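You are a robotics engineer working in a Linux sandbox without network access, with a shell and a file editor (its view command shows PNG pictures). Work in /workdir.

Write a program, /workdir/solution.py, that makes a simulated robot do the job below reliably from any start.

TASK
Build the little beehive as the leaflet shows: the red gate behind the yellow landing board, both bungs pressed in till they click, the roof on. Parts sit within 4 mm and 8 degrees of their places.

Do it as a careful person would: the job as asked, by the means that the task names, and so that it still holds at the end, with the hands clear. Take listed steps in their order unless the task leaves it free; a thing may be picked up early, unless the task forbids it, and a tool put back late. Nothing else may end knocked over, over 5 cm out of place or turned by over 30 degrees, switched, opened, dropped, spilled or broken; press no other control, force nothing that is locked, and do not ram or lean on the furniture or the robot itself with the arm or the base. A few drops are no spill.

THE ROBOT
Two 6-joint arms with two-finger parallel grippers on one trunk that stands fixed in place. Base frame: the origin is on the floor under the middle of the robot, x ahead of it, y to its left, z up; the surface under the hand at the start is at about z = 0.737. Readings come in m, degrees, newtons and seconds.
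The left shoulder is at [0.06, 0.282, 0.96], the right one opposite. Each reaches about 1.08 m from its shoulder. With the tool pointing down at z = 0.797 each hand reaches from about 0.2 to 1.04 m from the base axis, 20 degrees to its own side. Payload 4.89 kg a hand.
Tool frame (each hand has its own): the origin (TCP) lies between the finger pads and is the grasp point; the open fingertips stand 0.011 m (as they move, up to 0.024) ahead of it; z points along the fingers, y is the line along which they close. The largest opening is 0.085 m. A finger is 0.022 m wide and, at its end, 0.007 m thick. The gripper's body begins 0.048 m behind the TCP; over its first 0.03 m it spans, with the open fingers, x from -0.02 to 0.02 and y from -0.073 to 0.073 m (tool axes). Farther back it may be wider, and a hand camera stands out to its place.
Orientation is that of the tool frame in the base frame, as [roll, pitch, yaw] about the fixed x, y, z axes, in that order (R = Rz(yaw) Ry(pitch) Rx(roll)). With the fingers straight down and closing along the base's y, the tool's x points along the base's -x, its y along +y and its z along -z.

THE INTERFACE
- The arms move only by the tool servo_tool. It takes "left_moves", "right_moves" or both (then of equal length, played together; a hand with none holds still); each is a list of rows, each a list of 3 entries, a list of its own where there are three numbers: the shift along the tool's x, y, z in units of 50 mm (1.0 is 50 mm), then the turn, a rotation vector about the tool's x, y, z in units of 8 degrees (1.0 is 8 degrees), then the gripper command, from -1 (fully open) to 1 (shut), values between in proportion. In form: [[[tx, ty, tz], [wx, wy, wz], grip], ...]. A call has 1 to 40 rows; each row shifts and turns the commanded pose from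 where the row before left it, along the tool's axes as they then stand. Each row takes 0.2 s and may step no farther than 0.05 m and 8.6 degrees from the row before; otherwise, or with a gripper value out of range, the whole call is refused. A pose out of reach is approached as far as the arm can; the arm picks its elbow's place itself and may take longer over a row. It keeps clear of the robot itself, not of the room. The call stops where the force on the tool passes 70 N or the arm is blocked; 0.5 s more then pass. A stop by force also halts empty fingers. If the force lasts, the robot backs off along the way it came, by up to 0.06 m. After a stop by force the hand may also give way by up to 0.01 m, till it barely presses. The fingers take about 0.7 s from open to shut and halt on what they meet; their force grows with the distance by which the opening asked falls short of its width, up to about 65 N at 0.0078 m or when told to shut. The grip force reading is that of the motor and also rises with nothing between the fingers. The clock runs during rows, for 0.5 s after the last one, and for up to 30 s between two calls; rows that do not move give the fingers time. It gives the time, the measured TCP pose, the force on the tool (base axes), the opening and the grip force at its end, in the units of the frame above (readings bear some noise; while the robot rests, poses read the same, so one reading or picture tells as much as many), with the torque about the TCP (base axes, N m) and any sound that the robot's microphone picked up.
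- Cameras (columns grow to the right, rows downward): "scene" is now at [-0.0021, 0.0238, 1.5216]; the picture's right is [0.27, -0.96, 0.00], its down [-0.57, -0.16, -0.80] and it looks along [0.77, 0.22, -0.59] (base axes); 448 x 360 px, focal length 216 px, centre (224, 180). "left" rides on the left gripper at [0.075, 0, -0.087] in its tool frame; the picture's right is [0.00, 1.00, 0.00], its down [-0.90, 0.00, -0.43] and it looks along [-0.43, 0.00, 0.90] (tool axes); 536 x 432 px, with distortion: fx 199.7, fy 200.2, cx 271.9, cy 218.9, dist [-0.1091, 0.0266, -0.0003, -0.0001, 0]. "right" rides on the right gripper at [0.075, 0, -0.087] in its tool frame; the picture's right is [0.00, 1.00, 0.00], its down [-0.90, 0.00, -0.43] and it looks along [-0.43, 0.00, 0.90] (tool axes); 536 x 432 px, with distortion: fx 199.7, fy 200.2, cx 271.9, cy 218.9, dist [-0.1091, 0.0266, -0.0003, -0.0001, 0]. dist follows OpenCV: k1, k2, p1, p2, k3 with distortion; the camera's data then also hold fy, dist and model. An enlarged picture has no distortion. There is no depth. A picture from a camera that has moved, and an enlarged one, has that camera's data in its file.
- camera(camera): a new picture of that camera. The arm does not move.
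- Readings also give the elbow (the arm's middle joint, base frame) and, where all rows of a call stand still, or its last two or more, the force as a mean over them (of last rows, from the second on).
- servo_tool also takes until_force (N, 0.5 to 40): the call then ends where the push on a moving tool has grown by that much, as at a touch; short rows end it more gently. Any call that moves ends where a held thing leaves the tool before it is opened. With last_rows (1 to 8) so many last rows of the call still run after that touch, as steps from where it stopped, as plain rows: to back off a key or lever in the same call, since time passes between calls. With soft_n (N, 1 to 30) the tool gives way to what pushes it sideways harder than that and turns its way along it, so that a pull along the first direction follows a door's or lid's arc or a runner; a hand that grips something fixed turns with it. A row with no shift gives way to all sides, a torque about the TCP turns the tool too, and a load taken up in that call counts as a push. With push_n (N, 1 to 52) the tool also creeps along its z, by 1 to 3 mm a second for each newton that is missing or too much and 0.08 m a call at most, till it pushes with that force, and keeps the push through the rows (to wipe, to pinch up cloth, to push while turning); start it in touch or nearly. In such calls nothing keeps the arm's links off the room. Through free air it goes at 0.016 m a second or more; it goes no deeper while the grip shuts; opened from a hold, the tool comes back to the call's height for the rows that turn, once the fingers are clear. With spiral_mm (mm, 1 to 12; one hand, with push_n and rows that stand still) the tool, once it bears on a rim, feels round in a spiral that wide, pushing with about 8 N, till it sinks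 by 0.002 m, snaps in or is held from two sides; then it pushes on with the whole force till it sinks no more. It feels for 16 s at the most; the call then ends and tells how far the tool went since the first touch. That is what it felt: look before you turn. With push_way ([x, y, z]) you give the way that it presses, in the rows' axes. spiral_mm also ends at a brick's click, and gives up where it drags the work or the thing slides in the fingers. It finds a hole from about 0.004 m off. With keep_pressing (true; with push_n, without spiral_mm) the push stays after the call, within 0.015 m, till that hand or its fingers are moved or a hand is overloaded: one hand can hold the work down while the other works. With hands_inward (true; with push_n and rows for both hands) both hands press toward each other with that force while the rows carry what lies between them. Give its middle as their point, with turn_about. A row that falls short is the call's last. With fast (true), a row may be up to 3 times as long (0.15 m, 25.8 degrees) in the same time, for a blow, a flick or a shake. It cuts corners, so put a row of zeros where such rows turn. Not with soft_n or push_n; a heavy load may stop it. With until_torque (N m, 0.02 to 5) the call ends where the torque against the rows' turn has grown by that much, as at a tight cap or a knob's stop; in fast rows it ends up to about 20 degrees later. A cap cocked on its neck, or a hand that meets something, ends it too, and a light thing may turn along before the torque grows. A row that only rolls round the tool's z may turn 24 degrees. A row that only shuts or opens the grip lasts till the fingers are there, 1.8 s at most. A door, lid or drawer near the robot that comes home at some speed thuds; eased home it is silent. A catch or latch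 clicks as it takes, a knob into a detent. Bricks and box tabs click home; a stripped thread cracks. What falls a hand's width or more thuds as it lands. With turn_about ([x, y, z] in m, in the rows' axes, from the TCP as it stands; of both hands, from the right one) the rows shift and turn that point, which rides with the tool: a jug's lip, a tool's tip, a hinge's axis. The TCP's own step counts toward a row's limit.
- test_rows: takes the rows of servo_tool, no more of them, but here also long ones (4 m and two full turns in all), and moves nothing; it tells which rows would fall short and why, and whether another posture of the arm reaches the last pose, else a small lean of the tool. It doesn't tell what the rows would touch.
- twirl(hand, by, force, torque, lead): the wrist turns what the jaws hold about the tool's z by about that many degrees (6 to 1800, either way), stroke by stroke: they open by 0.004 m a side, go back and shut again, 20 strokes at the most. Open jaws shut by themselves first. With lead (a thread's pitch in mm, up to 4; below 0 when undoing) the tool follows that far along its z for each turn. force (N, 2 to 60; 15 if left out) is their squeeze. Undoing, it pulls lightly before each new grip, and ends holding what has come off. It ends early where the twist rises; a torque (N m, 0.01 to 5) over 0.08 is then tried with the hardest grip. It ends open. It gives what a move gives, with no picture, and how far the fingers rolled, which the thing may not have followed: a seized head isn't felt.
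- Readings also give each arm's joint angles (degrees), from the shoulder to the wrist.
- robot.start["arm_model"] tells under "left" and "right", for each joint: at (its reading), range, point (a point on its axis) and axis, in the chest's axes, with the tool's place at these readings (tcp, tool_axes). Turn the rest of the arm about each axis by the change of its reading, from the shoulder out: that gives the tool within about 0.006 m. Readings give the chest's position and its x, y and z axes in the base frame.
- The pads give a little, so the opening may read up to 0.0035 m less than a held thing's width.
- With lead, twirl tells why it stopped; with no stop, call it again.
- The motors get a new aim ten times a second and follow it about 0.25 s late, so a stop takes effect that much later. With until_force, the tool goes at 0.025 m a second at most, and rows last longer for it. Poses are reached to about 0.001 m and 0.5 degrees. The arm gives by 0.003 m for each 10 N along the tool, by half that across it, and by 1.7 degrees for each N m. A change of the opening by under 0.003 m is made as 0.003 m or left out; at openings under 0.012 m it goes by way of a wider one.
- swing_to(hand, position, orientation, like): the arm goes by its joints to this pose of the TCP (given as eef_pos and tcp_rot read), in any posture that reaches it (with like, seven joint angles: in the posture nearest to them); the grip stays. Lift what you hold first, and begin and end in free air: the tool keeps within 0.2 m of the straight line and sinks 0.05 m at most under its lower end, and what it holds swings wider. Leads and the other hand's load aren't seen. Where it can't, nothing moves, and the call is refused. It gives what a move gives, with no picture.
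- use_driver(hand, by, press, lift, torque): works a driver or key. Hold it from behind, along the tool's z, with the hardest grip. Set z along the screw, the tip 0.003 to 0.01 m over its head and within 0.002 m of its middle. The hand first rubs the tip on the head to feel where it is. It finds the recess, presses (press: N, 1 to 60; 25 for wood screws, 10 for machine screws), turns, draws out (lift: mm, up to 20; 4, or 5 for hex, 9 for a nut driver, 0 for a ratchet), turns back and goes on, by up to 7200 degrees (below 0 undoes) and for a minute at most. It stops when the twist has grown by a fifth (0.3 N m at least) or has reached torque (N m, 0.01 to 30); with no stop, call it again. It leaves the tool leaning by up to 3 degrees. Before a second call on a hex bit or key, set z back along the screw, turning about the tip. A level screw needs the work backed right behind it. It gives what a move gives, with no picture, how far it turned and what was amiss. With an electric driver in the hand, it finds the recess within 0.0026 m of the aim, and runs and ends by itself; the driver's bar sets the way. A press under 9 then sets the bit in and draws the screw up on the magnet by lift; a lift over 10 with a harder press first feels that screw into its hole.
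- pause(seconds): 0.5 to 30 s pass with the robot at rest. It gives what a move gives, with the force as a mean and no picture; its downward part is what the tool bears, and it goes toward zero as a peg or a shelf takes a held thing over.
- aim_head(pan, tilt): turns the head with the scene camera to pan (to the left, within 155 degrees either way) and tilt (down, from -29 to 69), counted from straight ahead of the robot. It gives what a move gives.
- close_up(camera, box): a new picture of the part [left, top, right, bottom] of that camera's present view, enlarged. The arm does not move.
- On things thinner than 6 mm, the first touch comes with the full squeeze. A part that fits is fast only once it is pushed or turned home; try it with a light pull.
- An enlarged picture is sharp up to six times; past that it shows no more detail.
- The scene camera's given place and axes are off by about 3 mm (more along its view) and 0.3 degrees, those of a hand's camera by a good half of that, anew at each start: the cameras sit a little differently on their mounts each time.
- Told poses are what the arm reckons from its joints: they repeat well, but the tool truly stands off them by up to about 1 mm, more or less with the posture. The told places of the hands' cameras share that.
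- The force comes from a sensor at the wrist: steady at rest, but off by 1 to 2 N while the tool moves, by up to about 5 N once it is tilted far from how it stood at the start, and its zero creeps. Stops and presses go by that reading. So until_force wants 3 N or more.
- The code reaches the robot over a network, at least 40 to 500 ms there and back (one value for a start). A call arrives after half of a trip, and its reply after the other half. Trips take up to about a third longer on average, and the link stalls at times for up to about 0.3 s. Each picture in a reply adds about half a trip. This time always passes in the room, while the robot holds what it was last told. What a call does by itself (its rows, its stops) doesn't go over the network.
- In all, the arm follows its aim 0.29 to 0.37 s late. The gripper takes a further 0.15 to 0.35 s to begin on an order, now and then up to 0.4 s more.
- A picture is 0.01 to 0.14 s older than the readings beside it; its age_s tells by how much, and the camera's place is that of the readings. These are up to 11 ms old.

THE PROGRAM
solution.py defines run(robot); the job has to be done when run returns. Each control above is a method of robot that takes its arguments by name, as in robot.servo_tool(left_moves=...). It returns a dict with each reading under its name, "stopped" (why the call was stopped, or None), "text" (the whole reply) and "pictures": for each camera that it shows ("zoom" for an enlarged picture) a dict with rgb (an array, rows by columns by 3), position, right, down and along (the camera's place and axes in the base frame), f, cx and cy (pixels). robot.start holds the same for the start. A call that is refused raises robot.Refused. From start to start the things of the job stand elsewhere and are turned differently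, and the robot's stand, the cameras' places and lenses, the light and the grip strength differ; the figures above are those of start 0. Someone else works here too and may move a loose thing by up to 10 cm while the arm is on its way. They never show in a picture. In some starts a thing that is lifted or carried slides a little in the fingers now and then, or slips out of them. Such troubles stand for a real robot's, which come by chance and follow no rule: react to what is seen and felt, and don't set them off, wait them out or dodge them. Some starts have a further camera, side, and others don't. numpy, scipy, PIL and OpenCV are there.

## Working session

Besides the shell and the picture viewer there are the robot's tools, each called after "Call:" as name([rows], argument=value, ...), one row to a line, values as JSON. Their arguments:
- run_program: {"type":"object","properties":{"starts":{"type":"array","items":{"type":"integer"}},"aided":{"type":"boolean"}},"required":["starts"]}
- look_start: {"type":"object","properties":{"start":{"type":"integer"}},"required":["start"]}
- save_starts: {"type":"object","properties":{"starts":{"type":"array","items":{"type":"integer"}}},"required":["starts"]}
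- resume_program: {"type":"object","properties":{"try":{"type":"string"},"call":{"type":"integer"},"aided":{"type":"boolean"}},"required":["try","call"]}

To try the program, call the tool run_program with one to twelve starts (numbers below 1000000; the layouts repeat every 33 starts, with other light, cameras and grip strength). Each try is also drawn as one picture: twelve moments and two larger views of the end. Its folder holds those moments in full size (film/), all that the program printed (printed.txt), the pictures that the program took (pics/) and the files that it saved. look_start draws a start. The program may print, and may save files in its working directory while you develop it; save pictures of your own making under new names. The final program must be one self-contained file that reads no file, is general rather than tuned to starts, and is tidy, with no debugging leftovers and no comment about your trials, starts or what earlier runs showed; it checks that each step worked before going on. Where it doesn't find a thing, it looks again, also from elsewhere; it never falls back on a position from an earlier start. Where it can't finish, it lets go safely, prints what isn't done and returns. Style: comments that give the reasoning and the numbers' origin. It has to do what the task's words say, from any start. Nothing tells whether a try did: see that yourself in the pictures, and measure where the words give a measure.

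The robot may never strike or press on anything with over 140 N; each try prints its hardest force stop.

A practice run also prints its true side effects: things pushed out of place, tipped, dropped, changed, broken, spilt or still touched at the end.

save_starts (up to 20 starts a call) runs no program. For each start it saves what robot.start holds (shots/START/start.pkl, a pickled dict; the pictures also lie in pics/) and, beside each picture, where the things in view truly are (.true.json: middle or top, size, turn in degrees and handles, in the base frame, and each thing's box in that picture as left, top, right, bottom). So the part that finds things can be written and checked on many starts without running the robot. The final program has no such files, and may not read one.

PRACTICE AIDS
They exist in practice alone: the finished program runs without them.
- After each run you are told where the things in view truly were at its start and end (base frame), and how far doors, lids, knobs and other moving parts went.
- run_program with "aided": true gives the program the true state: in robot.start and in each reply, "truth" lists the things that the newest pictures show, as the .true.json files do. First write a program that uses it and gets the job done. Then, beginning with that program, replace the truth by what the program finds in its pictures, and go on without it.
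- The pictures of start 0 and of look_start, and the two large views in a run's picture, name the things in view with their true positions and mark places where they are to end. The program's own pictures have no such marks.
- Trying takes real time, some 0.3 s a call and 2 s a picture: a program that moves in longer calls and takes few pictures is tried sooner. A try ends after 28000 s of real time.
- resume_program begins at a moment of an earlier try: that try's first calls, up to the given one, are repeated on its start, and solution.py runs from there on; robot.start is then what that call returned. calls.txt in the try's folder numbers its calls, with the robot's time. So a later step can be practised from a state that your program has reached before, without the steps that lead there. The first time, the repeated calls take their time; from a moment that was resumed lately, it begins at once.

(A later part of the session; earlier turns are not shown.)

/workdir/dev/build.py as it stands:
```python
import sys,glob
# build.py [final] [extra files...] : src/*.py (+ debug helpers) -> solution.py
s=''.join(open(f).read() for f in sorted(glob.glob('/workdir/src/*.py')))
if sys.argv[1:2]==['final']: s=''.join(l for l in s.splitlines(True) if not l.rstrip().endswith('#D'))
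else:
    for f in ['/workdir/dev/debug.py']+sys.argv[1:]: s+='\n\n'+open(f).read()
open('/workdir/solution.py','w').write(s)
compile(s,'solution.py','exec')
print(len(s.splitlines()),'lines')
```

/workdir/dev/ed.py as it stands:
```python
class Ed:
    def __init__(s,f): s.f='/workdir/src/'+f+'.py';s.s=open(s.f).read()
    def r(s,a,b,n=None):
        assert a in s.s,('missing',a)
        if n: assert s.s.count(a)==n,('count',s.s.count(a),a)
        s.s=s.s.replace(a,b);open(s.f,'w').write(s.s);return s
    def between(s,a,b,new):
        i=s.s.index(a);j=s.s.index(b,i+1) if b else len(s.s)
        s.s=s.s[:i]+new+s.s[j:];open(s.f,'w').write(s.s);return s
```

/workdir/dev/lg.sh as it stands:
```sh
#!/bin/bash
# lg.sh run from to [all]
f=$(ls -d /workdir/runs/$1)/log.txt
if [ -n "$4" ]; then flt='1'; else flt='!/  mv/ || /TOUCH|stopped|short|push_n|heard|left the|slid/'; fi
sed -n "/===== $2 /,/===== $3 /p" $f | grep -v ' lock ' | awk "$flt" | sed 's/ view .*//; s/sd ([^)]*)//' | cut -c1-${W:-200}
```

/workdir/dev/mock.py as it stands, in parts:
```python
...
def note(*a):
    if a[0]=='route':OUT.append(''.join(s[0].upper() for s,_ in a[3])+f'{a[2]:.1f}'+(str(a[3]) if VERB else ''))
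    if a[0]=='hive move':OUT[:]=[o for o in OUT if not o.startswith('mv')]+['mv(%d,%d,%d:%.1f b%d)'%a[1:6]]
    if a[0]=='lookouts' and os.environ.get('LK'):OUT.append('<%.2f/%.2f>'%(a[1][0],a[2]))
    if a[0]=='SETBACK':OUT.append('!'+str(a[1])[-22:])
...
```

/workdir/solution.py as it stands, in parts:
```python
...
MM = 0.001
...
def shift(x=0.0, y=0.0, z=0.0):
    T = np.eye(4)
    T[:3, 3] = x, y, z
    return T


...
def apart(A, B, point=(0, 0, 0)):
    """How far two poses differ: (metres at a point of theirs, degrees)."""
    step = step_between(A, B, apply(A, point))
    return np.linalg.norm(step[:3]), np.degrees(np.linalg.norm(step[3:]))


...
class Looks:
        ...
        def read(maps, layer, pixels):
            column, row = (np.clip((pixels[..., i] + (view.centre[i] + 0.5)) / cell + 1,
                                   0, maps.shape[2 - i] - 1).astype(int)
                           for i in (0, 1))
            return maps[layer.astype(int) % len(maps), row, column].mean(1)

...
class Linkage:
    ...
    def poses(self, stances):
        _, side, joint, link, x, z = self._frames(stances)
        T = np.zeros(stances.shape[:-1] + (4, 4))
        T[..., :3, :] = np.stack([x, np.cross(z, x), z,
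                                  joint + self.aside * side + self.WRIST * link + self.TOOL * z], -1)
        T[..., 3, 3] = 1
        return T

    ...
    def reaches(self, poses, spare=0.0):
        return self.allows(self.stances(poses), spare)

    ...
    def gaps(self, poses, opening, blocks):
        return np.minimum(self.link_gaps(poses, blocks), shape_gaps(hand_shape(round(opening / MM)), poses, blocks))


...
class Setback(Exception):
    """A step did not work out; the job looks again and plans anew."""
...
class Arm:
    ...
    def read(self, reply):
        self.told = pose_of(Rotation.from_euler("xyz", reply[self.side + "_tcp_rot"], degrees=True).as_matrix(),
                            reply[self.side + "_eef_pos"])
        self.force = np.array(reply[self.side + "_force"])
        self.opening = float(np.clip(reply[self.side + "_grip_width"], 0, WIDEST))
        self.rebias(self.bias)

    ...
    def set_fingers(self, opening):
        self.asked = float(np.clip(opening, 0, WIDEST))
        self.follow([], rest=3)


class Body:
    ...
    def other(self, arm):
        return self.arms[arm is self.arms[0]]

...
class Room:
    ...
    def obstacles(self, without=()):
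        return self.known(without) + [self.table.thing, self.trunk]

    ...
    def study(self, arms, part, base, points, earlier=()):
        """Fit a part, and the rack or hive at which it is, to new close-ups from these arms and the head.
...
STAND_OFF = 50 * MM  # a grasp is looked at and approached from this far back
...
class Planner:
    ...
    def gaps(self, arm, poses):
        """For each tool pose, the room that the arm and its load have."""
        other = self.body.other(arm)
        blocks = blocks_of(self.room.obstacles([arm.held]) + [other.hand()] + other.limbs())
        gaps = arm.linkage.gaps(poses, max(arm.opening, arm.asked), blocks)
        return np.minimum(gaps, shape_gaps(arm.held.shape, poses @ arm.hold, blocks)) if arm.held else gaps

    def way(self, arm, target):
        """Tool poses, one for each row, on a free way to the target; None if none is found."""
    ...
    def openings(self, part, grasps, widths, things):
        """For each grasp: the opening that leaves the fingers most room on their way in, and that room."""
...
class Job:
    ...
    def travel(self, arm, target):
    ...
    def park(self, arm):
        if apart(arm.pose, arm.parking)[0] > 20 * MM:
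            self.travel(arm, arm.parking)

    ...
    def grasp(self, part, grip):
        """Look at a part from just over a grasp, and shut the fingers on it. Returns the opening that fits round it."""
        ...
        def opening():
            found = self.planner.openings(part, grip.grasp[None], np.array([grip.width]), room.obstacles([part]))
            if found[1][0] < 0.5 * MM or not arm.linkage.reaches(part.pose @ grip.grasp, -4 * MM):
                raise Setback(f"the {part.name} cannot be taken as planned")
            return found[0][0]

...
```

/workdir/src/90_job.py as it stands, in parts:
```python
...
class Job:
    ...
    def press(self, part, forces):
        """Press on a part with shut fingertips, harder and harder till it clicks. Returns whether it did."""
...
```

```bash
cd /workdir && cat > tmp/e16.py <<'EOF'
exec(open('/workdir/dev/ed.py').read())
e=Ed('50_grasps')
e.r('under=False), 99, (13,)),','under=False), 99, (86, 13)),')
e.r('under=False), 111, (13,)),','under=False), 111, (98, 13)),')
e.r('99, (33, 13), spots','99, (33, 20, 13), spots')
e.r('spots=[(0, -9)]','spots=[(0, -13)]')
e=Ed('80_planner')
e.r('''            poses = poses[arm.linkage.gaps(poses, 0, blocks) > -MM] if len(poses) else poses
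''','''            poses = poses[arm.linkage.gaps(shift(z=4 * MM) @ poses, 0, blocks) > 3 * MM] if len(poses) else poses
''')
e=Ed('90_job')
e.between('''        def opening():
''','''        opened = arm.asked
''','''        def opening():
            """Zero if there is no room for the fingers."""
            return self.planner.openings(part, grip.grasp[None], np.array([grip.width]), room.obstacles([part]))[0][0]

        self.park(self.body.other(arm))
        arm.asked, planned = opening(), part.pose @ grip.grasp
        self.travel(arm, planned @ shift(z=-STAND_OFF))
        room.study([arm], part, part.carrier, part.corners)
        # A change within the pictures' own error is no reason to give up a tight grasp: the fingers feel their way.
        unchanged = np.less(apart(planned, part.pose @ grip.grasp), (2 * MM, 2)).all()
        wanted = opening() or unchanged * arm.asked
        if not wanted or not arm.linkage.reaches(part.pose @ grip.grasp, -4 * MM):
            raise Setback(f"the {part.name} cannot be taken as planned")
        if abs(wanted - arm.asked) > 2.9 * MM:
            arm.set_fingers(wanted)
''')
EOF
python3 tmp/e16.py && python3 dev/build.py final && awk 'length>120' solution.py; sed -n '/def grasp(self/,/def close_on/p' solution.py; grep -B6 "cannot be taken as planned" runs/023_start55/log.txt | cut -c1-200; OMP_NUM_THREADS=1 timeout 500 python3 dev/mock.py 0 9 17 2>&1 | tail -8 | cut -c1-200
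```

```text
2686 lines
    def grasp(self, part, grip):
        """Look at a part from just over a grasp, and shut the fingers on it. Returns the opening that fits round it."""
        arm, room = grip.arm, self.room

        def opening():
            """Zero if there is no room for the fingers."""
            return self.planner.openings(part, grip.grasp[None], np.array([grip.width]), room.obstacles([part]))[0][0]

        self.park(self.body.other(arm))
        arm.asked, planned = opening(), part.pose @ grip.grasp
        self.travel(arm, planned @ shift(z=-STAND_OFF))
        room.study([arm], part, part.carrier, part.corners)
        # A change within the pictures' own error is no reason to give up a tight grasp: the fingers feel their way.
        unchanged = np.less(apart(planned, part.pose @ grip.grasp), (2 * MM, 2)).all()
        wanted = opening() or unchanged * arm.asked
        if not wanted or not arm.linkage.reaches(part.pose @ grip.grasp, -4 * MM):
            raise Setback(f"the {part.name} cannot be taken as planned")
        if abs(wanted - arm.asked) > 2.9 * MM:
            arm.set_fingers(wanted)
        opened = arm.asked
        self.close_on(part, grip)
        return opened

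    def close_on(self, part, grip):
[252|53]   mv r 21  [ 498.2 -549.6 1168.9] (-1.8 0.4 -1.1 | 0.06 -0.13 -0.07) F [-0.3 -0.3 -0.2] w 13.2  
[258|53]   mv l 22  [586.7 -17.5 819.3] (-0.9 -0.3 1.3 | 0.19 0.02 -0.22) F [ 0.4 -0.1  0.7] w 68.4  
[258|53] lock gate [0.97]
[258|53] snap 22 study gate [0.97] sd (0.8 0.9 0.8 | 0.38 0.21 0.61) dpart (1.0 -0.1 -1.2 | 0.47 0.39 0.04) view (0.1 0.2 0.2 | 0.04 -0.02 -0.04)
[258|53] search gate [(0.97, 0.34)]
[258|53] search gate [(0.71, 0.23), (0.87, 0.29), (0.81, 0.28)]
[258|53] SETBACK the gate cannot be taken as planned
0 7s 0 L0.0 L0.1 L0.3 L0.3 L1.2 w0.8 L1.7 L1.4 L1.4 R1.4 R0.8 R1.6 R0.6 L0.6 L0.0 L0.0 L0.0
9 10s 0 L0.1 L0.1 L0.3 L2.6 LRL9.7 LRL8.5 RL3.5 w0.8 L1.7 L1.2 L1.4 L1.4 L0.9 L2.1 L2.0 L0.6 L0.3 L0.0 L0.2
17 9s 0 mv(-20,-20,-18:3.5 b1) R0.1 R0.6 L0.3 L0.3 L1.2 w0.5 R1.6 R1.1 R1.1 R1.1 R0.8 R1.7 R1.4 L0.6 L0.3 L0.3 L0.2
```

```bash
cd /workdir && cat > dev/presses.py <<'EOF'
_secure = Job.secure
def _forced(self, part):
    ok = _secure(self, part)
    if ok and part.name in ('gate', 'feeder'):
        note('forced press', part.name)
        try:
            self.press(part, (10,))
        except Setback as why:
            note('PRESS FAILED', why); print('PRESS FAILED', why)
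        ok = _secure(self, part)
    return ok
Job.secure = _forced
EOF
python3 dev/build.py dev/presses.py
```

```text
2766 lines
```

Call:
run_program(starts=[175,186,187,188,174,177,179,170])

```text
start 175: the program ran to its end; ended at 771 s after 407 calls; force stops 0; side effects: none; picture: runs/025_start175/film.png
truly, at the start (base frame, m): hive floor middle [0.821, 0.138, 0.815], turned 89.0 degrees; end wall middle [0.702, -0.132, 0.81], turned -104.0 degrees; end wall middle [0.669, -0.264, 0.81], turned -104.0 degrees; plain long wall middle [0.642, -0.187, 0.81], turned -104.0 degrees; numbered long wall middle [0.594, -0.175, 0.81], turned -104.0 degrees; entrance gate middle [0.64, 0.062, 0.797], turned -62.0 degrees; wax frame middle [0.892, -0.101, 0.821], turned -104.0 degrees; wax frame middle [0.884, -0.134, 0.821], turned -104.0 degrees; wax frame middle [0.875, -0.167, 0.821], turned -104.0 degrees; wax frame middle [0.867, -0.2, 0.821], turned -104.0 degrees; wax frame middle [0.858, -0.233, 0.821], turned -104.0 degrees; queen excluder middle [0.85, -0.264, 0.815], turned -104.0 degrees; syrup feeder middle [0.84, -0.302, 0.821], turned -104.0 degrees; crown board middle [0.716, 0.449, 0.756], turned 78.0 degrees; hive roof middle [0.925, 0.428, 0.786], turned -93.0 degrees; cork bung middle [0.68, 0.234, 0.754], turned 60.0 degrees
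truly, at the end (base frame, m): hive floor middle [0.821, 0.137, 0.815], turned 89.0 degrees; end wall middle [0.803, 0.024, 0.82], turned -1.0 degrees; end wall middle [0.807, 0.251, 0.82], turned -1.0 degrees; plain long wall middle [0.745, 0.137, 0.82], turned 89.0 degrees; numbered long wall middle [0.871, 0.135, 0.82], turned 89.0 degrees; entrance gate middle [0.883, 0.095, 0.807], turned 89.0 degrees; wax frame middle [0.805, 0.111, 0.827], turned -91.0 degrees; wax frame middle [0.806, 0.142, 0.827], turned -91.0 degrees; wax frame middle [0.806, 0.173, 0.827], turned -91.0 degrees; queen excluder middle [0.808, 0.193, 0.821], turned -91.0 degrees; syrup feeder middle [0.807, 0.217, 0.827], turned -91.0 degrees; crown board middle [0.805, 0.138, 0.89], turned 89.0 degrees; hive roof middle [0.806, 0.137, 0.909], turned 89.0 degrees; cork bung middle [0.806, 0.213, 0.889], turned 122.0 degrees; cork bung middle [0.804, 0.063, 0.889], turned 133.0 degrees
The hive is built.

start 186: the program ran to its end; ended at 780 s after 416 calls; force stops 0; side effects: none; picture: runs/025_start186/film.png
truly, at the start (base frame, m): hive floor middle [0.861, 0.184, 0.801], turned 79.0 degrees; end wall middle [0.76, -0.029, 0.796], turned -91.0 degrees; end wall middle [0.756, -0.165, 0.796], turned -91.0 degrees; plain long wall middle [0.713, -0.096, 0.796], turned -91.0 degrees; numbered long wall middle [0.664, -0.095, 0.796], turned -91.0 degrees; entrance gate middle [0.63, 0.112, 0.783], turned -85.0 degrees; wax frame middle [0.868, -0.007, 0.807], turned -85.0 degrees; wax frame middle [0.871, -0.041, 0.807], turned -85.0 degrees; wax frame middle [0.873, -0.075, 0.807], turned -85.0 degrees; wax frame middle [0.876, -0.108, 0.807], turned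 -85.0 degrees; wax frame middle [0.879, -0.142, 0.807], turned -85.0 degrees; queen excluder middle [0.881, -0.174, 0.801], turned -85.0 degrees; syrup feeder middle [0.884, -0.214, 0.807], turned -85.0 degrees; crown board middle [0.692, 0.508, 0.742], turned -82.0 degrees; hive roof middle [0.923, 0.544, 0.772], turned -80.0 degrees; cork bung middle [0.635, 0.294, 0.74], turned 23.0 degrees
truly, at the end (base frame, m): hive floor middle [0.861, 0.183, 0.801], turned 80.0 degrees; end wall middle [0.827, 0.074, 0.806], turned 170.0 degrees; end wall middle [0.868, 0.298, 0.806], turned -10.0 degrees; plain long wall middle [0.787, 0.197, 0.806], turned 80.0 degrees; numbered long wall middle [0.911, 0.174, 0.806], turned 80.0 degrees; entrance gate middle [0.916, 0.132, 0.793], turned 80.0 degrees; wax frame middle [0.831, 0.1, 0.813], turned -100.0 degrees; wax frame middle [0.836, 0.13, 0.813], turned -100.0 degrees; wax frame middle [0.842, 0.161, 0.813], turned -100.0 degrees; wax frame middle [0.847, 0.191, 0.813], turned -100.0 degrees; wax frame middle [0.853, 0.222, 0.813], turned -100.0 degrees; queen excluder middle [0.858, 0.242, 0.807], turned -101.0 degrees; syrup feeder middle [0.861, 0.266, 0.813], turned -101.0 degrees; crown board middle [0.846, 0.186, 0.876], turned -100.0 degrees; hive roof middle [0.848, 0.186, 0.895], turned -100.0 degrees; cork bung middle [0.833, 0.112, 0.874], turned -139.0 degrees
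The hive is built.

start 187: the program ran to its end; ended at 848 s after 458 calls; force stops 0; side effects: none; picture: runs/025_start187/film.png
truly, at the start (base frame, m): hive floor middle [0.8, 0.016, 0.815], turned 86.0 degrees; end wall middle [0.761, -0.237, 0.809], turned -106.0 degrees; end wall middle [0.722, -0.367, 0.809], turned -106.0 degrees; plain long wall middle [0.699, -0.289, 0.809], turned -106.0 degrees; numbered long wall middle [0.651, -0.275, 0.809], turned -106.0 degrees; entrance gate middle [0.624, 0.001, 0.748], turned 119.0 degrees; wax frame middle [0.895, -0.203, 0.821], turned -93.0 degrees; wax frame middle [0.894, -0.237, 0.821], turned -93.0 degrees; wax frame middle [0.892, -0.271, 0.821], turned -93.0 degrees; wax frame middle [0.891, -0.305, 0.821], turned -93.0 degrees; wax frame middle [0.889, -0.339, 0.821], turned -93.0 degrees; queen excluder middle [0.888, -0.371, 0.815], turned -93.0 degrees; syrup feeder middle [0.886, -0.411, 0.821], turned -93.0 degrees; crown board middle [0.683, 0.36, 0.756], turned 92.0 degrees; hive roof middle [0.909, 0.346, 0.785], turned -98.0 degrees; cork bung middle [0.642, 0.145, 0.754], turned -12.0 degrees
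truly, at the end (base frame, m): hive floor middle [0.8, 0.016, 0.815], turned 87.0 degrees; end wall middle [0.779, -0.097, 0.82], turned -3.0 degrees; end wall middle [0.791, 0.131, 0.82], turned 177.0 degrees; plain long wall middle [0.724, 0.02, 0.819], turned 86.0 degrees; numbered long wall middle [0.85, 0.012, 0.819], turned 86.0 degrees; entrance gate middle [0.86, -0.028, 0.807], turned 86.0 degrees; wax frame middle [0.781, -0.04, 0.827], turned -93.0 degrees; wax frame middle [0.782, -0.01, 0.827], turned -94.0 degrees; wax frame middle [0.785, 0.021, 0.827], turned -93.0 degrees; wax frame middle [0.786, 0.052, 0.827], turned -93.0 degrees; queen excluder middle [0.787, 0.073, 0.821], turned -93.0 degrees; syrup feeder middle [0.789, 0.096, 0.827], turned -94.0 degrees; crown board middle [0.786, 0.016, 0.889], turned -93.0 degrees; hive roof middle [0.786, 0.016, 0.909], turned 87.0 degrees; cork bung middle [0.79, 0.091, 0.888], turned 11.0 degrees; cork bung middle [0.781, -0.059, 0.888], turned -83.0 degrees
Setback: the roof slipped out of the fingers
The hive is built.

start 188: the program ran to its end; ended at 904 s after 499 calls; force stops 0; side effects: none; picture: runs/025_start188/film.png
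truly, at the start (base frame, m): hive floor middle [0.863, 0.122, 0.805], turned 96.0 degrees; end wall middle [0.712, -0.12, 0.799], turned -86.0 degrees; end wall middle [0.721, -0.256, 0.799], turned -86.0 degrees; plain long wall middle [0.672, -0.191, 0.799], turned -86.0 degrees; numbered long wall middle [0.623, -0.194, 0.799], turned -86.0 degrees; entrance gate middle [0.646, 0.063, 0.787], turned -101.0 degrees; wax frame middle [0.848, -0.076, 0.811], turned -81.0 degrees; wax frame middle [0.853, -0.109, 0.811], turned -81.0 degrees; wax frame middle [0.859, -0.143, 0.811], turned -81.0 degrees; wax frame middle [0.865, -0.176, 0.811], turned -81.0 degrees; wax frame middle [0.87, -0.21, 0.811], turned -81.0 degrees; queen excluder middle [0.876, -0.241, 0.805], turned -81.0 degrees; syrup feeder middle [0.882, -0.281, 0.811], turned -81.0 degrees; crown board middle [0.698, 0.462, 0.746], turned -91.0 degrees; hive roof middle [0.893, 0.444, 0.775], turned -94.0 degrees; cork bung middle [0.653, 0.233, 0.744], turned 23.0 degrees
truly, at the end (base frame, m): hive floor middle [0.863, 0.121, 0.805], turned 96.0 degrees; end wall middle [0.858, 0.006, 0.809], turned 6.0 degrees; end wall middle [0.835, 0.233, 0.809], turned 6.0 degrees; plain long wall middle [0.787, 0.113, 0.809], turned 96.0 degrees; numbered long wall middle [0.913, 0.125, 0.809], turned 96.0 degrees; entrance gate middle [0.93, 0.087, 0.797], turned 96.0 degrees; wax frame middle [0.855, 0.032, 0.817], turned -84.0 degrees; wax frame middle [0.853, 0.063, 0.817], turned -84.0 degrees; wax frame middle [0.85, 0.093, 0.817], turned -84.0 degrees; wax frame middle [0.848, 0.124, 0.817], turned -84.0 degrees; wax frame middle [0.843, 0.155, 0.817], turned -84.0 degrees; queen excluder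 middle [0.842, 0.176, 0.811], turned -84.0 degrees; syrup feeder middle [0.839, 0.2, 0.817], turned -84.0 degrees; crown board middle [0.847, 0.119, 0.879], turned -84.0 degrees; hive roof middle [0.848, 0.12, 0.899], turned -84.0 degrees; cork bung middle [0.839, 0.194, 0.878], turned -7.0 degrees
Setback: the feeder does not sit right
The hive is built.

start 174: the program ran to its end; ended at 886 s after 457 calls; force stops 0; side effects: none; picture: runs/025_start174/film.png
truly, at the start (base frame, m): hive floor middle [0.895, 0.16, 0.819], turned 86.0 degrees; end wall middle [0.719, -0.077, 0.814], turned -86.0 degrees; end wall middle [0.728, -0.213, 0.814], turned -86.0 degrees; plain long wall middle [0.679, -0.148, 0.814], turned -86.0 degrees; numbered long wall middle [0.63, -0.151, 0.814], turned -86.0 degrees; entrance gate middle [0.742, 0.114, 0.801], turned -112.0 degrees; wax frame middle [0.899, -0.019, 0.825], turned -99.0 degrees; wax frame middle [0.893, -0.052, 0.825], turned -99.0 degrees; wax frame middle [0.888, -0.086, 0.825], turned -99.0 degrees; wax frame middle [0.882, -0.12, 0.825], turned -99.0 degrees; wax frame middle [0.877, -0.153, 0.825], turned -99.0 degrees; queen excluder middle [0.871, -0.185, 0.819], turned -99.0 degrees; syrup feeder middle [0.865, -0.224, 0.825], turned -99.0 degrees; crown board middle [0.697, 0.522, 0.76], turned -97.0 degrees; hive roof middle [0.905, 0.479, 0.79], turned -93.0 degrees; cork bung middle [0.622, 0.275, 0.758], turned -105.0 degrees
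truly, at the end (base frame, m): hive floor middle [0.894, 0.159, 0.819], turned 86.0 degrees; end wall middle [0.871, 0.046, 0.824], turned -4.0 degrees; end wall middle [0.887, 0.274, 0.824], turned -4.0 degrees; plain long wall middle [0.818, 0.163, 0.824], turned 86.0 degrees; numbered long wall middle [0.944, 0.155, 0.824], turned 86.0 degrees; entrance gate middle [0.955, 0.114, 0.811], turned 86.0 degrees; wax frame middle [0.877, 0.103, 0.831], turned -94.0 degrees; wax frame middle [0.878, 0.134, 0.831], turned -94.0 degrees; wax frame middle [0.88, 0.165, 0.831], turned -94.0 degrees; wax frame middle [0.881, 0.195, 0.831], turned -94.0 degrees; queen excluder middle [0.882, 0.216, 0.825], turned -94.0 degrees; syrup feeder middle [0.884, 0.24, 0.831], turned -94.0 degrees; crown board middle [0.879, 0.161, 0.893], turned 86.0 degrees; hive roof middle [0.88, 0.161, 0.913], turned -94.0 degrees; cork bung middle [0.884, 0.236, 0.893], turned 69.0 degrees; cork bung middle [0.874, 0.086, 0.893], turned -68.0 degrees
Setback: the crown board was missed by the fingers
The hive is built.

start 177: the program ran to its end; ended at 795 s after 417 calls; force stops 0; side effects: none; picture: runs/025_start177/film.png
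truly, at the start (base frame, m): hive floor middle [0.844, 0.152, 0.806], turned -93.0 degrees; end wall middle [0.713, -0.118, 0.801], turned -102.0 degrees; end wall middle [0.685, -0.251, 0.801], turned -102.0 degrees; plain long wall middle [0.655, -0.175, 0.801], turned -102.0 degrees; numbered long wall middle [0.607, -0.165, 0.801], turned -102.0 degrees; entrance gate middle [0.623, 0.089, 0.788], turned -126.0 degrees; wax frame middle [0.881, -0.047, 0.812], turned -110.0 degrees; wax frame middle [0.87, -0.079, 0.812], turned -110.0 degrees; wax frame middle [0.858, -0.111, 0.812], turned -110.0 degrees; wax frame middle [0.846, -0.143, 0.812], turned -110.0 degrees; wax frame middle [0.835, -0.175, 0.812], turned -110.0 degrees; queen excluder middle [0.824, -0.205, 0.806], turned -110.0 degrees; syrup feeder middle [0.81, -0.242, 0.812], turned -110.0 degrees; crown board middle [0.711, 0.518, 0.747], turned -90.0 degrees; hive roof middle [0.925, 0.449, 0.777], turned -92.0 degrees; cork bung middle [0.656, 0.266, 0.745], turned -152.0 degrees
truly, at the end (base frame, m): hive floor middle [0.845, 0.152, 0.806], turned -93.0 degrees; end wall middle [0.867, 0.265, 0.811], turned 177.0 degrees; end wall middle [0.854, 0.038, 0.811], turned 177.0 degrees; plain long wall middle [0.921, 0.149, 0.811], turned -93.0 degrees; numbered long wall middle [0.795, 0.156, 0.811], turned -93.0 degrees; entrance gate middle [0.784, 0.197, 0.798], turned -93.0 degrees; wax frame middle [0.866, 0.24, 0.818], turned -93.0 degrees; wax frame middle [0.863, 0.208, 0.818], turned -93.0 degrees; wax frame middle [0.86, 0.178, 0.818], turned -93.0 degrees; wax frame middle [0.859, 0.147, 0.818], turned -93.0 degrees; wax frame middle [0.858, 0.116, 0.818], turned -93.0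 degrees; queen excluder middle [0.857, 0.094, 0.812], turned -93.0 degrees; syrup feeder middle [0.855, 0.072, 0.818], turned -93.0 degrees; crown board middle [0.861, 0.151, 0.881], turned -93.0 degrees; hive roof middle [0.861, 0.151, 0.9], turned 87.0 degrees; cork bung middle [0.857, 0.076, 0.88], turned 177.0 degrees
Setback: the bung is not where it was
The hive is built.

start 179: the program ran to its end; ended at 947 s after 416 calls; force stops 0; side effects: none; picture: runs/025_start179/film.png
truly, at the start (base frame, m): hive floor middle [0.884, 0.149, 0.815], turned -67.0 degrees; end wall middle [0.755, -0.07, 0.81], turned -85.0 degrees; end wall middle [0.768, -0.205, 0.81], turned -85.0 degrees; plain long wall middle [0.717, -0.142, 0.81], turned -85.0 degrees; numbered long wall middle [0.668, -0.147, 0.81], turned -85.0 degrees; entrance gate middle [0.718, 0.112, 0.748], turned -82.0 degrees; wax frame middle [0.88, -0.062, 0.821], turned -64.0 degrees; wax frame middle [0.895, -0.092, 0.821], turned -64.0 degrees; wax frame middle [0.91, -0.123, 0.821], turned -64.0 degrees; wax frame middle [0.925, -0.154, 0.821], turned -64.0 degrees; wax frame middle [0.939, -0.184, 0.821], turned -64.0 degrees; queen excluder middle [0.953, -0.213, 0.815], turned -64.0 degrees; syrup feeder middle [0.97, -0.249, 0.821], turned -64.0 degrees; crown board middle [0.698, 0.474, 0.756], turned -74.0 degrees; hive roof middle [0.907, 0.487, 0.786], turned -83.0 degrees; cork bung middle [0.633, 0.213, 0.754], turned -102.0 degrees
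truly, at the end (base frame, m): hive floor middle [0.883, 0.15, 0.815], turned -68.0 degrees; end wall middle [0.853, 0.26, 0.82], turned -158.0 degrees; end wall middle [0.94, 0.049, 0.82], turned -158.0 degrees; plain long wall middle [0.953, 0.18, 0.82], turned -68.0 degrees; numbered long wall middle [0.836, 0.131, 0.82], turned -67.0 degrees; entrance gate middle [0.809, 0.163, 0.807], turned -67.0 degrees; wax frame middle [0.863, 0.237, 0.827], turned -68.0 degrees; wax frame middle [0.875, 0.208, 0.827], turned -68.0 degrees; wax frame middle [0.886, 0.179, 0.827], turned -68.0 degrees; wax frame middle [0.899, 0.151, 0.827], turned -68.0 degrees; wax frame middle [0.91, 0.122, 0.827], turned -68.0 degrees; queen excluder middle [0.918, 0.103, 0.821], turned -68.0 degrees; syrup feeder middle [0.926, 0.081, 0.827], turned -67.0 degrees; crown board middle [0.897, 0.156, 0.889], turned 112.0 degrees; hive roof middle [0.898, 0.156, 0.909], turned -68.0 degrees; cork bung middle [0.868, 0.225, 0.889], turned -136.0 degrees
The hive is built.

start 170: the program ran to its end; ended at 1568 s after 890 calls; force stops 0; side effects: none; picture: runs/025_start170/film.png
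truly, at the start (base frame, m): hive floor middle [0.906, 0.151, 0.816], turned -96.0 degrees; end wall middle [0.73, -0.062, 0.81], turned -85.0 degrees; end wall middle [0.742, -0.198, 0.81], turned -85.0 degrees; plain long wall middle [0.691, -0.134, 0.81], turned -85.0 degrees; numbered long wall middle [0.643, -0.139, 0.81], turned -85.0 degrees; entrance gate middle [0.667, 0.071, 0.798], turned -105.0 degrees; wax frame middle [0.889, -0.064, 0.822], turned -81.0 degrees; wax frame middle [0.894, -0.098, 0.822], turned -81.0 degrees; wax frame middle [0.9, -0.131, 0.822], turned -81.0 degrees; wax frame middle [0.905, -0.165, 0.822], turned -81.0 degrees; wax frame middle [0.911, -0.199, 0.822], turned -81.0 degrees; queen excluder middle [0.916, -0.23, 0.816], turned -81.0 degrees; syrup feeder middle [0.923, -0.27, 0.822], turned -81.0 degrees; crown board middle [0.71, 0.418, 0.757], turned -90.0 degrees; hive roof middle [0.907, 0.473, 0.786], turned -89.0 degrees; cork bung middle [0.76, 0.185, 0.755], turned -97.0 degrees
truly, at the end (base frame, m): hive floor middle [0.902, 0.121, 0.816], turned -76.0 degrees; end wall middle [0.889, 0.235, 0.82], turned -166.0 degrees; end wall middle [0.943, 0.014, 0.82], turned 14.0 degrees; plain long wall middle [0.975, 0.14, 0.82], turned -76.0 degrees; numbered long wall middle [0.853, 0.109, 0.82], turned -76.0 degrees; entrance gate middle [0.831, 0.146, 0.808], turned -76.0 degrees; wax frame middle [0.894, 0.21, 0.828], turned -76.0 degrees; wax frame middle [0.901, 0.18, 0.828], turned -76.0 degrees; wax frame middle [0.909, 0.15, 0.828], turned -76.0 degrees; wax frame middle [0.917, 0.12, 0.828], turned -76.0 degrees; wax frame middle [0.924, 0.09, 0.828], turned -76.0 degrees; queen excluder middle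 [0.931, 0.07, 0.822], turned -76.0 degrees; syrup feeder middle [0.934, 0.047, 0.828], turned -76.0 degrees; crown board middle [0.916, 0.123, 0.89], turned 104.0 degrees; hive roof middle [0.907, 0.473, 0.786], turned -89.0 degrees; cork bung middle [0.933, 0.052, 0.893], turned -74.0 degrees
Setback: the bung does not sit right
Setback: the bung does not sit right
Setback: the bung does not sit right
Setback: the bung does not sit right
Setback: the bung does not sit right
Setback: the bung does not sit right
Setback: the bung does not sit right
Setback: the bung does not sit right
Stopped: 8 attempts failed. Not done: bung, roof
```

```bash
cd /workdir && W=175 dev/lg.sh 025_start170 13 16 | grep -v lookouts | head -90
```

```text
[626|87] ===== 13 bung
[626|88] route bung 0.0 [('left', 'tcp 0 0 32 z 0.0 -0.0 -1.0 x 0 -1 0')]
[638|88] snap 63 study bung [0.98]  dpart (0.8 -0.5 -0.0 | 0.42 -0.86 0.31)
[649|89] snap 64 study bung [0.86 0.79]  dhold (-1.0 -0.2 0.5 | -0.53 2.11 -0.51) dbase (-0.6 -0.6 0.4 | -0.04 -0.01 -0.01)
[652|90] snap 65 study bung [0.79 0.83]  dhold (0.0 0.0 0.2 | 0.11 -0.45 -1.48) dbase (0.6 -0.0 0.2 | -0.05 -0.00 -0.12)
[657|90] off at entry (0.4 0.2 -0.0 | 0.11 -0.19 -0.04)
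[659|90]   mv l 9 {'until_force': 5} [892.6 224.8 918.7] (-0.2 0.3 6.3 | 0.00 0.00 -0.00) F [-0.8 -0.5  0.6] w 31.6 stopped in row 7 (left hand): TOUCH; the commanded pose now
[659|90] lowered to 7.3 drop 1.0000000000000044
[663|92] snap 66 study bung [0.92 0.84]  dpart (0.1 -0.3 7.3 | 0.93 -1.01 0.39) dbase (-0.1 0.2 0.2 | -0.02 0.01 0.08)
[663|92] seated (-0.2 0.8 7.2 | 1.18 0.81 0.40) [0.33 7.2  1.4 ]
[673|92]   mv l 7 {'push_n': 12} [893.8 224.2 927.7] (0.0 -0.1 -1.1 | 0.03 -0.10 0.00) F [-2.3 -0.4 11.6] w 0.0  
[675|92]   mv l 7 {'push_n': 22} [893.7 223.8 926.7] (-0.1 -0.4 -1.0 | 0.05 -0.19 0.00) F [-3.2 -0.3 21.5] w 0.0  
[677|92]   mv l 7 {'push_n': 32} [893.3 223.8 925.6] (0.6 0.0 -1.1 | 0.01 -0.41 -0.00) F [-2.5 -0.1 31.7] w 0.0  
[679|92]   mv l 7 {'push_n': 42} [893.4 224.4 921.4] (0.1 0.6 -4.2 | -0.10 -0.03 -0.00) F [-4.1  1.5 41.5] w 0.0  heard: snap
[682|93] snap 67 study bung [0.91 0.83]  dpart (-0.7 0.0 -6.9 | -0.52 0.83 0.30) dbase (-0.3 0.2 0.3 | -0.03 0.00 0.06)
[682|93] seated (-0.1 0.6 0.0 | 0.27 0.49 0.63) [0.42 0.17 0.53]
[682|93] ===== 14 bung
[682|93] route bung 0.33 [('left', 'tcp 6 -2 34 z -0.3 0.1 -1.0 x 1 -0 -0')]
[688|94] snap 68 study bung [0.98]  dpart (0.2 0.7 -0.1 | 0.32 -0.70 1.11)
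[702|95] snap 69 study bung [0.89 0.82]  dhold (-0.2 0.3 0.8 | 0.72 -0.20 -0.51) dbase (0.6 0.7 0.1 | -0.02 -0.00 0.02)
[705|96] snap 70 study bung [0.86 0.83]  dhold (0.1 -0.2 0.8 | -0.64 -1.07 0.60) dbase (-0.3 -0.1 0.4 | -0.03 0.03 -0.06)
[710|96] off at entry (-0.4 0.4 0.9 | 0.12 0.12 -0.11)
[712|96]   mv l 10 {'until_force': 5} [916.4  80.9 920.7] (0.4 -0.0 5.7 | 0.00 -0.00 -0.00) F [-1.2  0.   1.1] w 32.0 stopped in row 9 (left hand): TOUCH; the commanded pose n
[712|96] lowered to 6.7 drop 1.0000000000000044
[716|98] snap 71 study bung [0.9  0.82]  dpart (-0.2 -0.1 7.5 | 0.57 0.85 2.54) dbase (-0.4 0.1 0.5 | -0.06 0.01 -0.06)
[716|98] seated (0.1 1.4 6.5 | -0.68 0.79 2.76) [0.23 7.08 1.02]
[724|98]   mv l 13 {'until_force': 4} [922.   76.9 931.4] (-0.4 0.3 3.8 | 0.32 0.23 0.09) F [-1.5 -0.3  2.3] w 0.0 stopped in row 13 (left hand): TOUCH; the commanded pose now
[726|98]   mv l 7 {'push_n': 12} [921.6  77.6 929.8] (-0.4 0.7 -1.6 | -0.05 -0.09 -0.00) F [-4.1  1.1 11.2] w 0.0  
[728|98]   mv l 7 {'push_n': 22} [920.2  78.4 927.4] (-0.4 0.8 -2.4 | 0.13 0.04 0.03) F [-9.6  4.2 21.6] w 0.0  
[730|98]   mv l 7 {'push_n': 32} [918.7  79.2 925.9] (0.5 -0.2 -1.5 | -0.13 -0.62 0.05) F [-5.7  3.1 32.2] w 0.0  
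[732|98]   mv l 7 {'push_n': 42} [918.6  79.2 925.8] (0.9 -1.0 -0.1 | -0.15 -0.26 -0.00) F [-5.1  0.9 42.6] w 0.0  
[734|98]   mv l 7 {'push_n': 52} [918.4  79.2 925.8] (0.8 -0.0 0.0 | -0.03 -0.44 -0.05) F [-4.5  1.6 52.1] w 0.0  
[737|99] snap 72 study bung [0.93 0.75]  dpart (-0.4 -0.1 -2.9 | -8.21 -10.32 -0.77) dbase (1.2 -0.0 -0.0 | -0.04 -0.03 -0.21)
[737|99] seated (-0.5 -0.2 3.7 | 7.77 -9.27 2.18) [ 3.97  3.2  12.14]
[742|100] snap 73 study bung [0.91 0.87]  dpart (1.2 -0.1 -0.4 | 0.98 -0.56 0.63) dbase (0.8 -0.0 -0.2 | -0.00 0.00 0.13)
[742|100] seated (-0.4 0.0 3.5 | 8.55 -8.38 2.57) [ 3.49  2.88 11.97]
[748|102] snap 74 study bung [0.91 0.86]  dpart (0.2 0.1 -0.3 | -1.07 0.15 1.27) dbase (-0.1 0.2 -0.2 | -0.01 0.01 0.03)
[748|102] seated (-0.2 0.3 3.3 | 8.29 -9.29 3.91) [ 3.61  2.91 12.45]
[748|102] SETBACK the bung does not sit right
[754|102] snap 75 stock
[759|103] snap 76 study bung [0.86 0.84]  dpart (-1.2 0.1 0.4 | 0.09 0.35 -1.09) dbase (-0.7 -0.1 -0.0 | -0.01 0.00 0.08)
[759|103] seated (-0.5 -0.3 3.7 | 7.88 -9.20 2.76) [ 4.15  3.39 12.12]
[764|104] snap 77 study bung [0.9  0.84]  dpart (0.4 0.4 -0.3 | -0.43 0.52 2.18) dbase (0.0 0.5 -0.0 | -0.03 -0.01 0.11)
[764|104] seated (-0.2 -0.1 3.4 | 7.44 -9.34 4.89) [ 3.91  3.14 11.97]
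[772|104]   mv l 13 {'until_force': 4} [919.5  77.7 927.3] (-0.2 -0.2 3.7 | 0.14 0.09 0.05) F [-1.9  0.1  2.1] w 0.0 stopped in row 13 (left hand): TOUCH; the commanded pose n
[774|104]   mv l 7 {'push_n': 12} [919.5  77.6 926.9] (0.0 -0.1 -0.4 | -0.08 -0.27 -0.05) F [-3.4  0.3 11.7] w 0.0  
[776|104]   mv l 7 {'push_n': 22} [919.4  77.7 926.8] (-0.1 0.1 -0.1 | 0.06 -0.30 0.08) F [-3.4  0.2 21.4] w 0.0  
[778|104]   mv l 7 {'push_n': 32} [919.4  77.7 926.6] (0.0 -0.0 -0.2 | -0.08 -0.27 -0.05) F [-4.5  0.4 32.1] w 0.0  
[780|104]   mv l 7 {'push_n': 42} [919.3  77.7 926.5] (0.9 0.0 -0.1 | 0.02 -0.43 0.11) F [-3.7  0.5 42.8] w 0.0  
[782|104]   mv l 7 {'push_n': 52} [919.2  77.8 926.4] (0.9 0.1 -0.1 | -0.03 -0.35 -0.02) F [-1.3  0.5 52.2] w 0.0  
[785|106] snap 78 study bung [0.91 0.83]  dpart (-0.2 0.3 -0.2 | -0.49 0.34 1.19) dbase (-0.7 0.2 0.1 | -0.04 -0.00 -0.10)
[785|106] seated (-0.2 0.6 3.0 | 7.12 -9.63 6.24) [ 3.71  3.02 12.  ]
[790|107] snap 79 study bung [0.87 0.75]  dpart (-0.0 -0.2 0.3 | 0.08 0.80 2.06) dbase (-0.1 -0.2 0.2 | -0.05 -0.01 0.03)
[790|107] seated (-0.1 0.6 3.0 | 6.54 -9.20 8.31) [ 3.6   3.1  11.31]
[801|109] snap 80 study bung [0.89 0.84]  dpart (0.2 -0.0 0.4 | 0.02 0.04 0.51) dbase (0.8 -0.1 -0.1 | -0.03 -0.02 0.04)
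[801|109] seated (-0.2 0.1 3.4 | 6.53 -9.10 8.79) [ 3.56  3.12 11.23]
[801|109] route bung 0.33 [('left', 'tcp -5 -3 34 z 0.2 0.1 -1.0 x -1 -0 -0')]
[812|110] snap 81 study bung [0.78 0.81]  dpart (-0.3 0.6 0.1 | -0.05 -0.39 -1.01) dbase (-0.4 0.6 0.0 | -0.00 0.01 0.13)
[829|112] snap 82 study bung [0.81 0.79]  dhold (-0.0 0.0 0.6 | -0.02 -1.51 -1.23) dbase (1.2 -5.2 0.3 | -0.01 0.03 0.67)
[833|113] snap 83 study bung [0.85 0.83]  dhold (0.1 -0.4 0.2 | -0.92 -0.24 0.08) dbase (-0.2 -0.6 0.6 | 0.00 0.01 -0.08)
[836|113] off at entry (-0.2 0.1 -0.2 | -0.17 0.04 -0.18)
[838|113]   mv l 9 {'until_force': 5} [920.4  77.  920.6] (0.2 -0.2 6.2 | 0.00 -0.00 0.00) F [-0.7  0.4  1.6] w 31.6 stopped in row 7 (left hand): TOUCH; the commanded pose no
[838|113] lowered to 7.2 drop 1.0000000000000044
[842|115] snap 84 study bung [0.92 0.82]  dpart (0.0 0.6 7.5 | 0.14 0.95 1.40) dbase (0.6 0.4 0.2 | -0.01 0.01 -0.13)
[842|115] seated (0.4 1.2 6.7 | -0.88 0.33 1.47) [0.45 6.93 0.95]
[854|115]   mv l 13 {'until_force': 4} [924.2  72.  931.3] (-0.7 0.3 3.9 | -0.17 -0.25 0.13) F [-2.4  0.2  1.2] w 0.0 stopped in row 13 (left hand): TOUCH; the commanded pose 
[856|115]   mv l 7 {'push_n': 12} [923.8  72.3 929.9] (-0.4 0.3 -1.4 | 0.14 -0.14 -0.05) F [-3.4  1.7 12.2] w 0.0  
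[858|115]   mv l 7 {'push_n': 22} [923.1  73.4 928.7] (-0.7 1.1 -1.2 | 0.07 -0.07 0.03) F [-7.2  4.3 21.7] w 0.0  
[860|115]   mv l 7 {'push_n': 32} [921.8  74.8 926.5] (-0.3 0.4 -2.2 | -0.07 -0.21 0.03) F [-9.4  4.6 32.1] w 0.0  
[862|115]   mv l 7 {'push_n': 42} [921.5  74.7 926.4] (1.7 -1.1 -0.1 | -0.15 -0.56 -0.02) F [-6.3  2.5 41.6] w 0.0  
[864|115]   mv l 7 {'push_n': 52} [920.8  74.9 926. ] (0.3 -0.8 -0.4 | -0.15 -0.56 -0.12) F [-3.   0.9 52.8] w 0.0  
[867|116] snap 85 study bung [0.89 0.82]  dpart (0.1 0.3 -3.5 | -8.52 -7.97 0.75) dbase (0.4 -0.2 -0.0 | -0.02 -0.01 -0.17)
[867|116] seated (-0.8 0.9 3.3 | 5.20 -9.60 2.33) [ 3.5   2.99 10.94]
[872|117] snap 86 study bung [0.94 0.82]  dpart (-0.1 -0.1 0.3 | -0.31 -0.16 -0.27) dbase (0.1 -0.2 -0.1 | -0.03 -0.01 -0.03)
[872|118] seated (-0.9 0.8 3.7 | 5.26 -9.91 2.09) [ 3.72  3.32 11.26]
[883|119] snap 87 study bung [0.93 0.84]  dpart (0.3 -0.0 -0.4 | 0.06 -0.30 -0.08) dbase (-0.0 -0.1 -0.0 | -0.02 -0.02 -0.04)
[883|119] seated (-0.8 1.2 3.4 | 5.55 -9.90 2.03) [ 3.61  3.2  11.38]
[883|119] SETBACK the bung does not sit right
[890|119] snap 88 stock
[895|120] snap 89 study bung [0.91 0.83]  dpart (-1.3 0.2 0.3 | -0.14 0.01 -0.00) dbase (-0.4 0.2 -0.2 | -0.02 -0.03 0.18)
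[895|121] seated (-0.9 0.1 3.9 | 5.48 -10.02 1.86) [ 3.97  3.36 11.45]
[902|121]   mv l 13 {'until_force': 4} [923.   74.5 927.8] (0.4 -0.1 3.9 | -0.27 0.12 -0.11) F [-1.2  0.1  2.3] w 0.0 stopped in row 13 (left hand): TOUCH; the commanded pose 
[904|121]   mv l 7 {'push_n': 12} [922.9  74.5 927.4] (-0.1 -0.0 -0.4 | -0.05 -0.19 0.10) F [-2.2  0.4 11.6] w 0.0  
[906|121]   mv l 7 {'push_n': 22} [923.   74.6 927.3] (0.1 0.1 -0.1 | -0.08 -0.29 -0.10) F [-3.4  1.  22.4] w 0.0  
[908|121]   mv l 7 {'push_n': 32} [922.6  74.4 927.1] (0.6 -0.2 -0.2 | -0.01 -0.41 0.03) F [-0.6  0.7 31.4] w 0.0  
[910|121]   mv l 7 {'push_n': 42} [922.5  74.3 926.9] (-0.1 -0.1 -0.2 | -0.08 -0.29 0.00) F [-2.5  1.9 41.7] w 0.0  
[912|121]   mv l 7 {'push_n': 52} [922.5  74.3 926.8] (-0.0 -1.0 -0.1 | -0.33 -0.12 -0.08) F [-4.7 -2.  52.5] w 0.0  
[915|122] snap 90 study bung [0.93 0.74]  dpart (0.5 -0.2 -0.6 | 0.71 -1.56 -1.26) dbase (-0.2 0.0 0.2 | -0.04 -0.01 -0.07)
[915|122] seated (-0.6 0.8 3.0 | 7.04 -9.67 0.51) [ 3.74  2.95 11.99]
[920|123] snap 91 study bung [0.9  0.83]  dpart (0.4 0.5 0.4 | 0.82 0.49 -1.60) dbase (0.9 0.4 -0.2 | -0.03 -0.02 -0.07)
```

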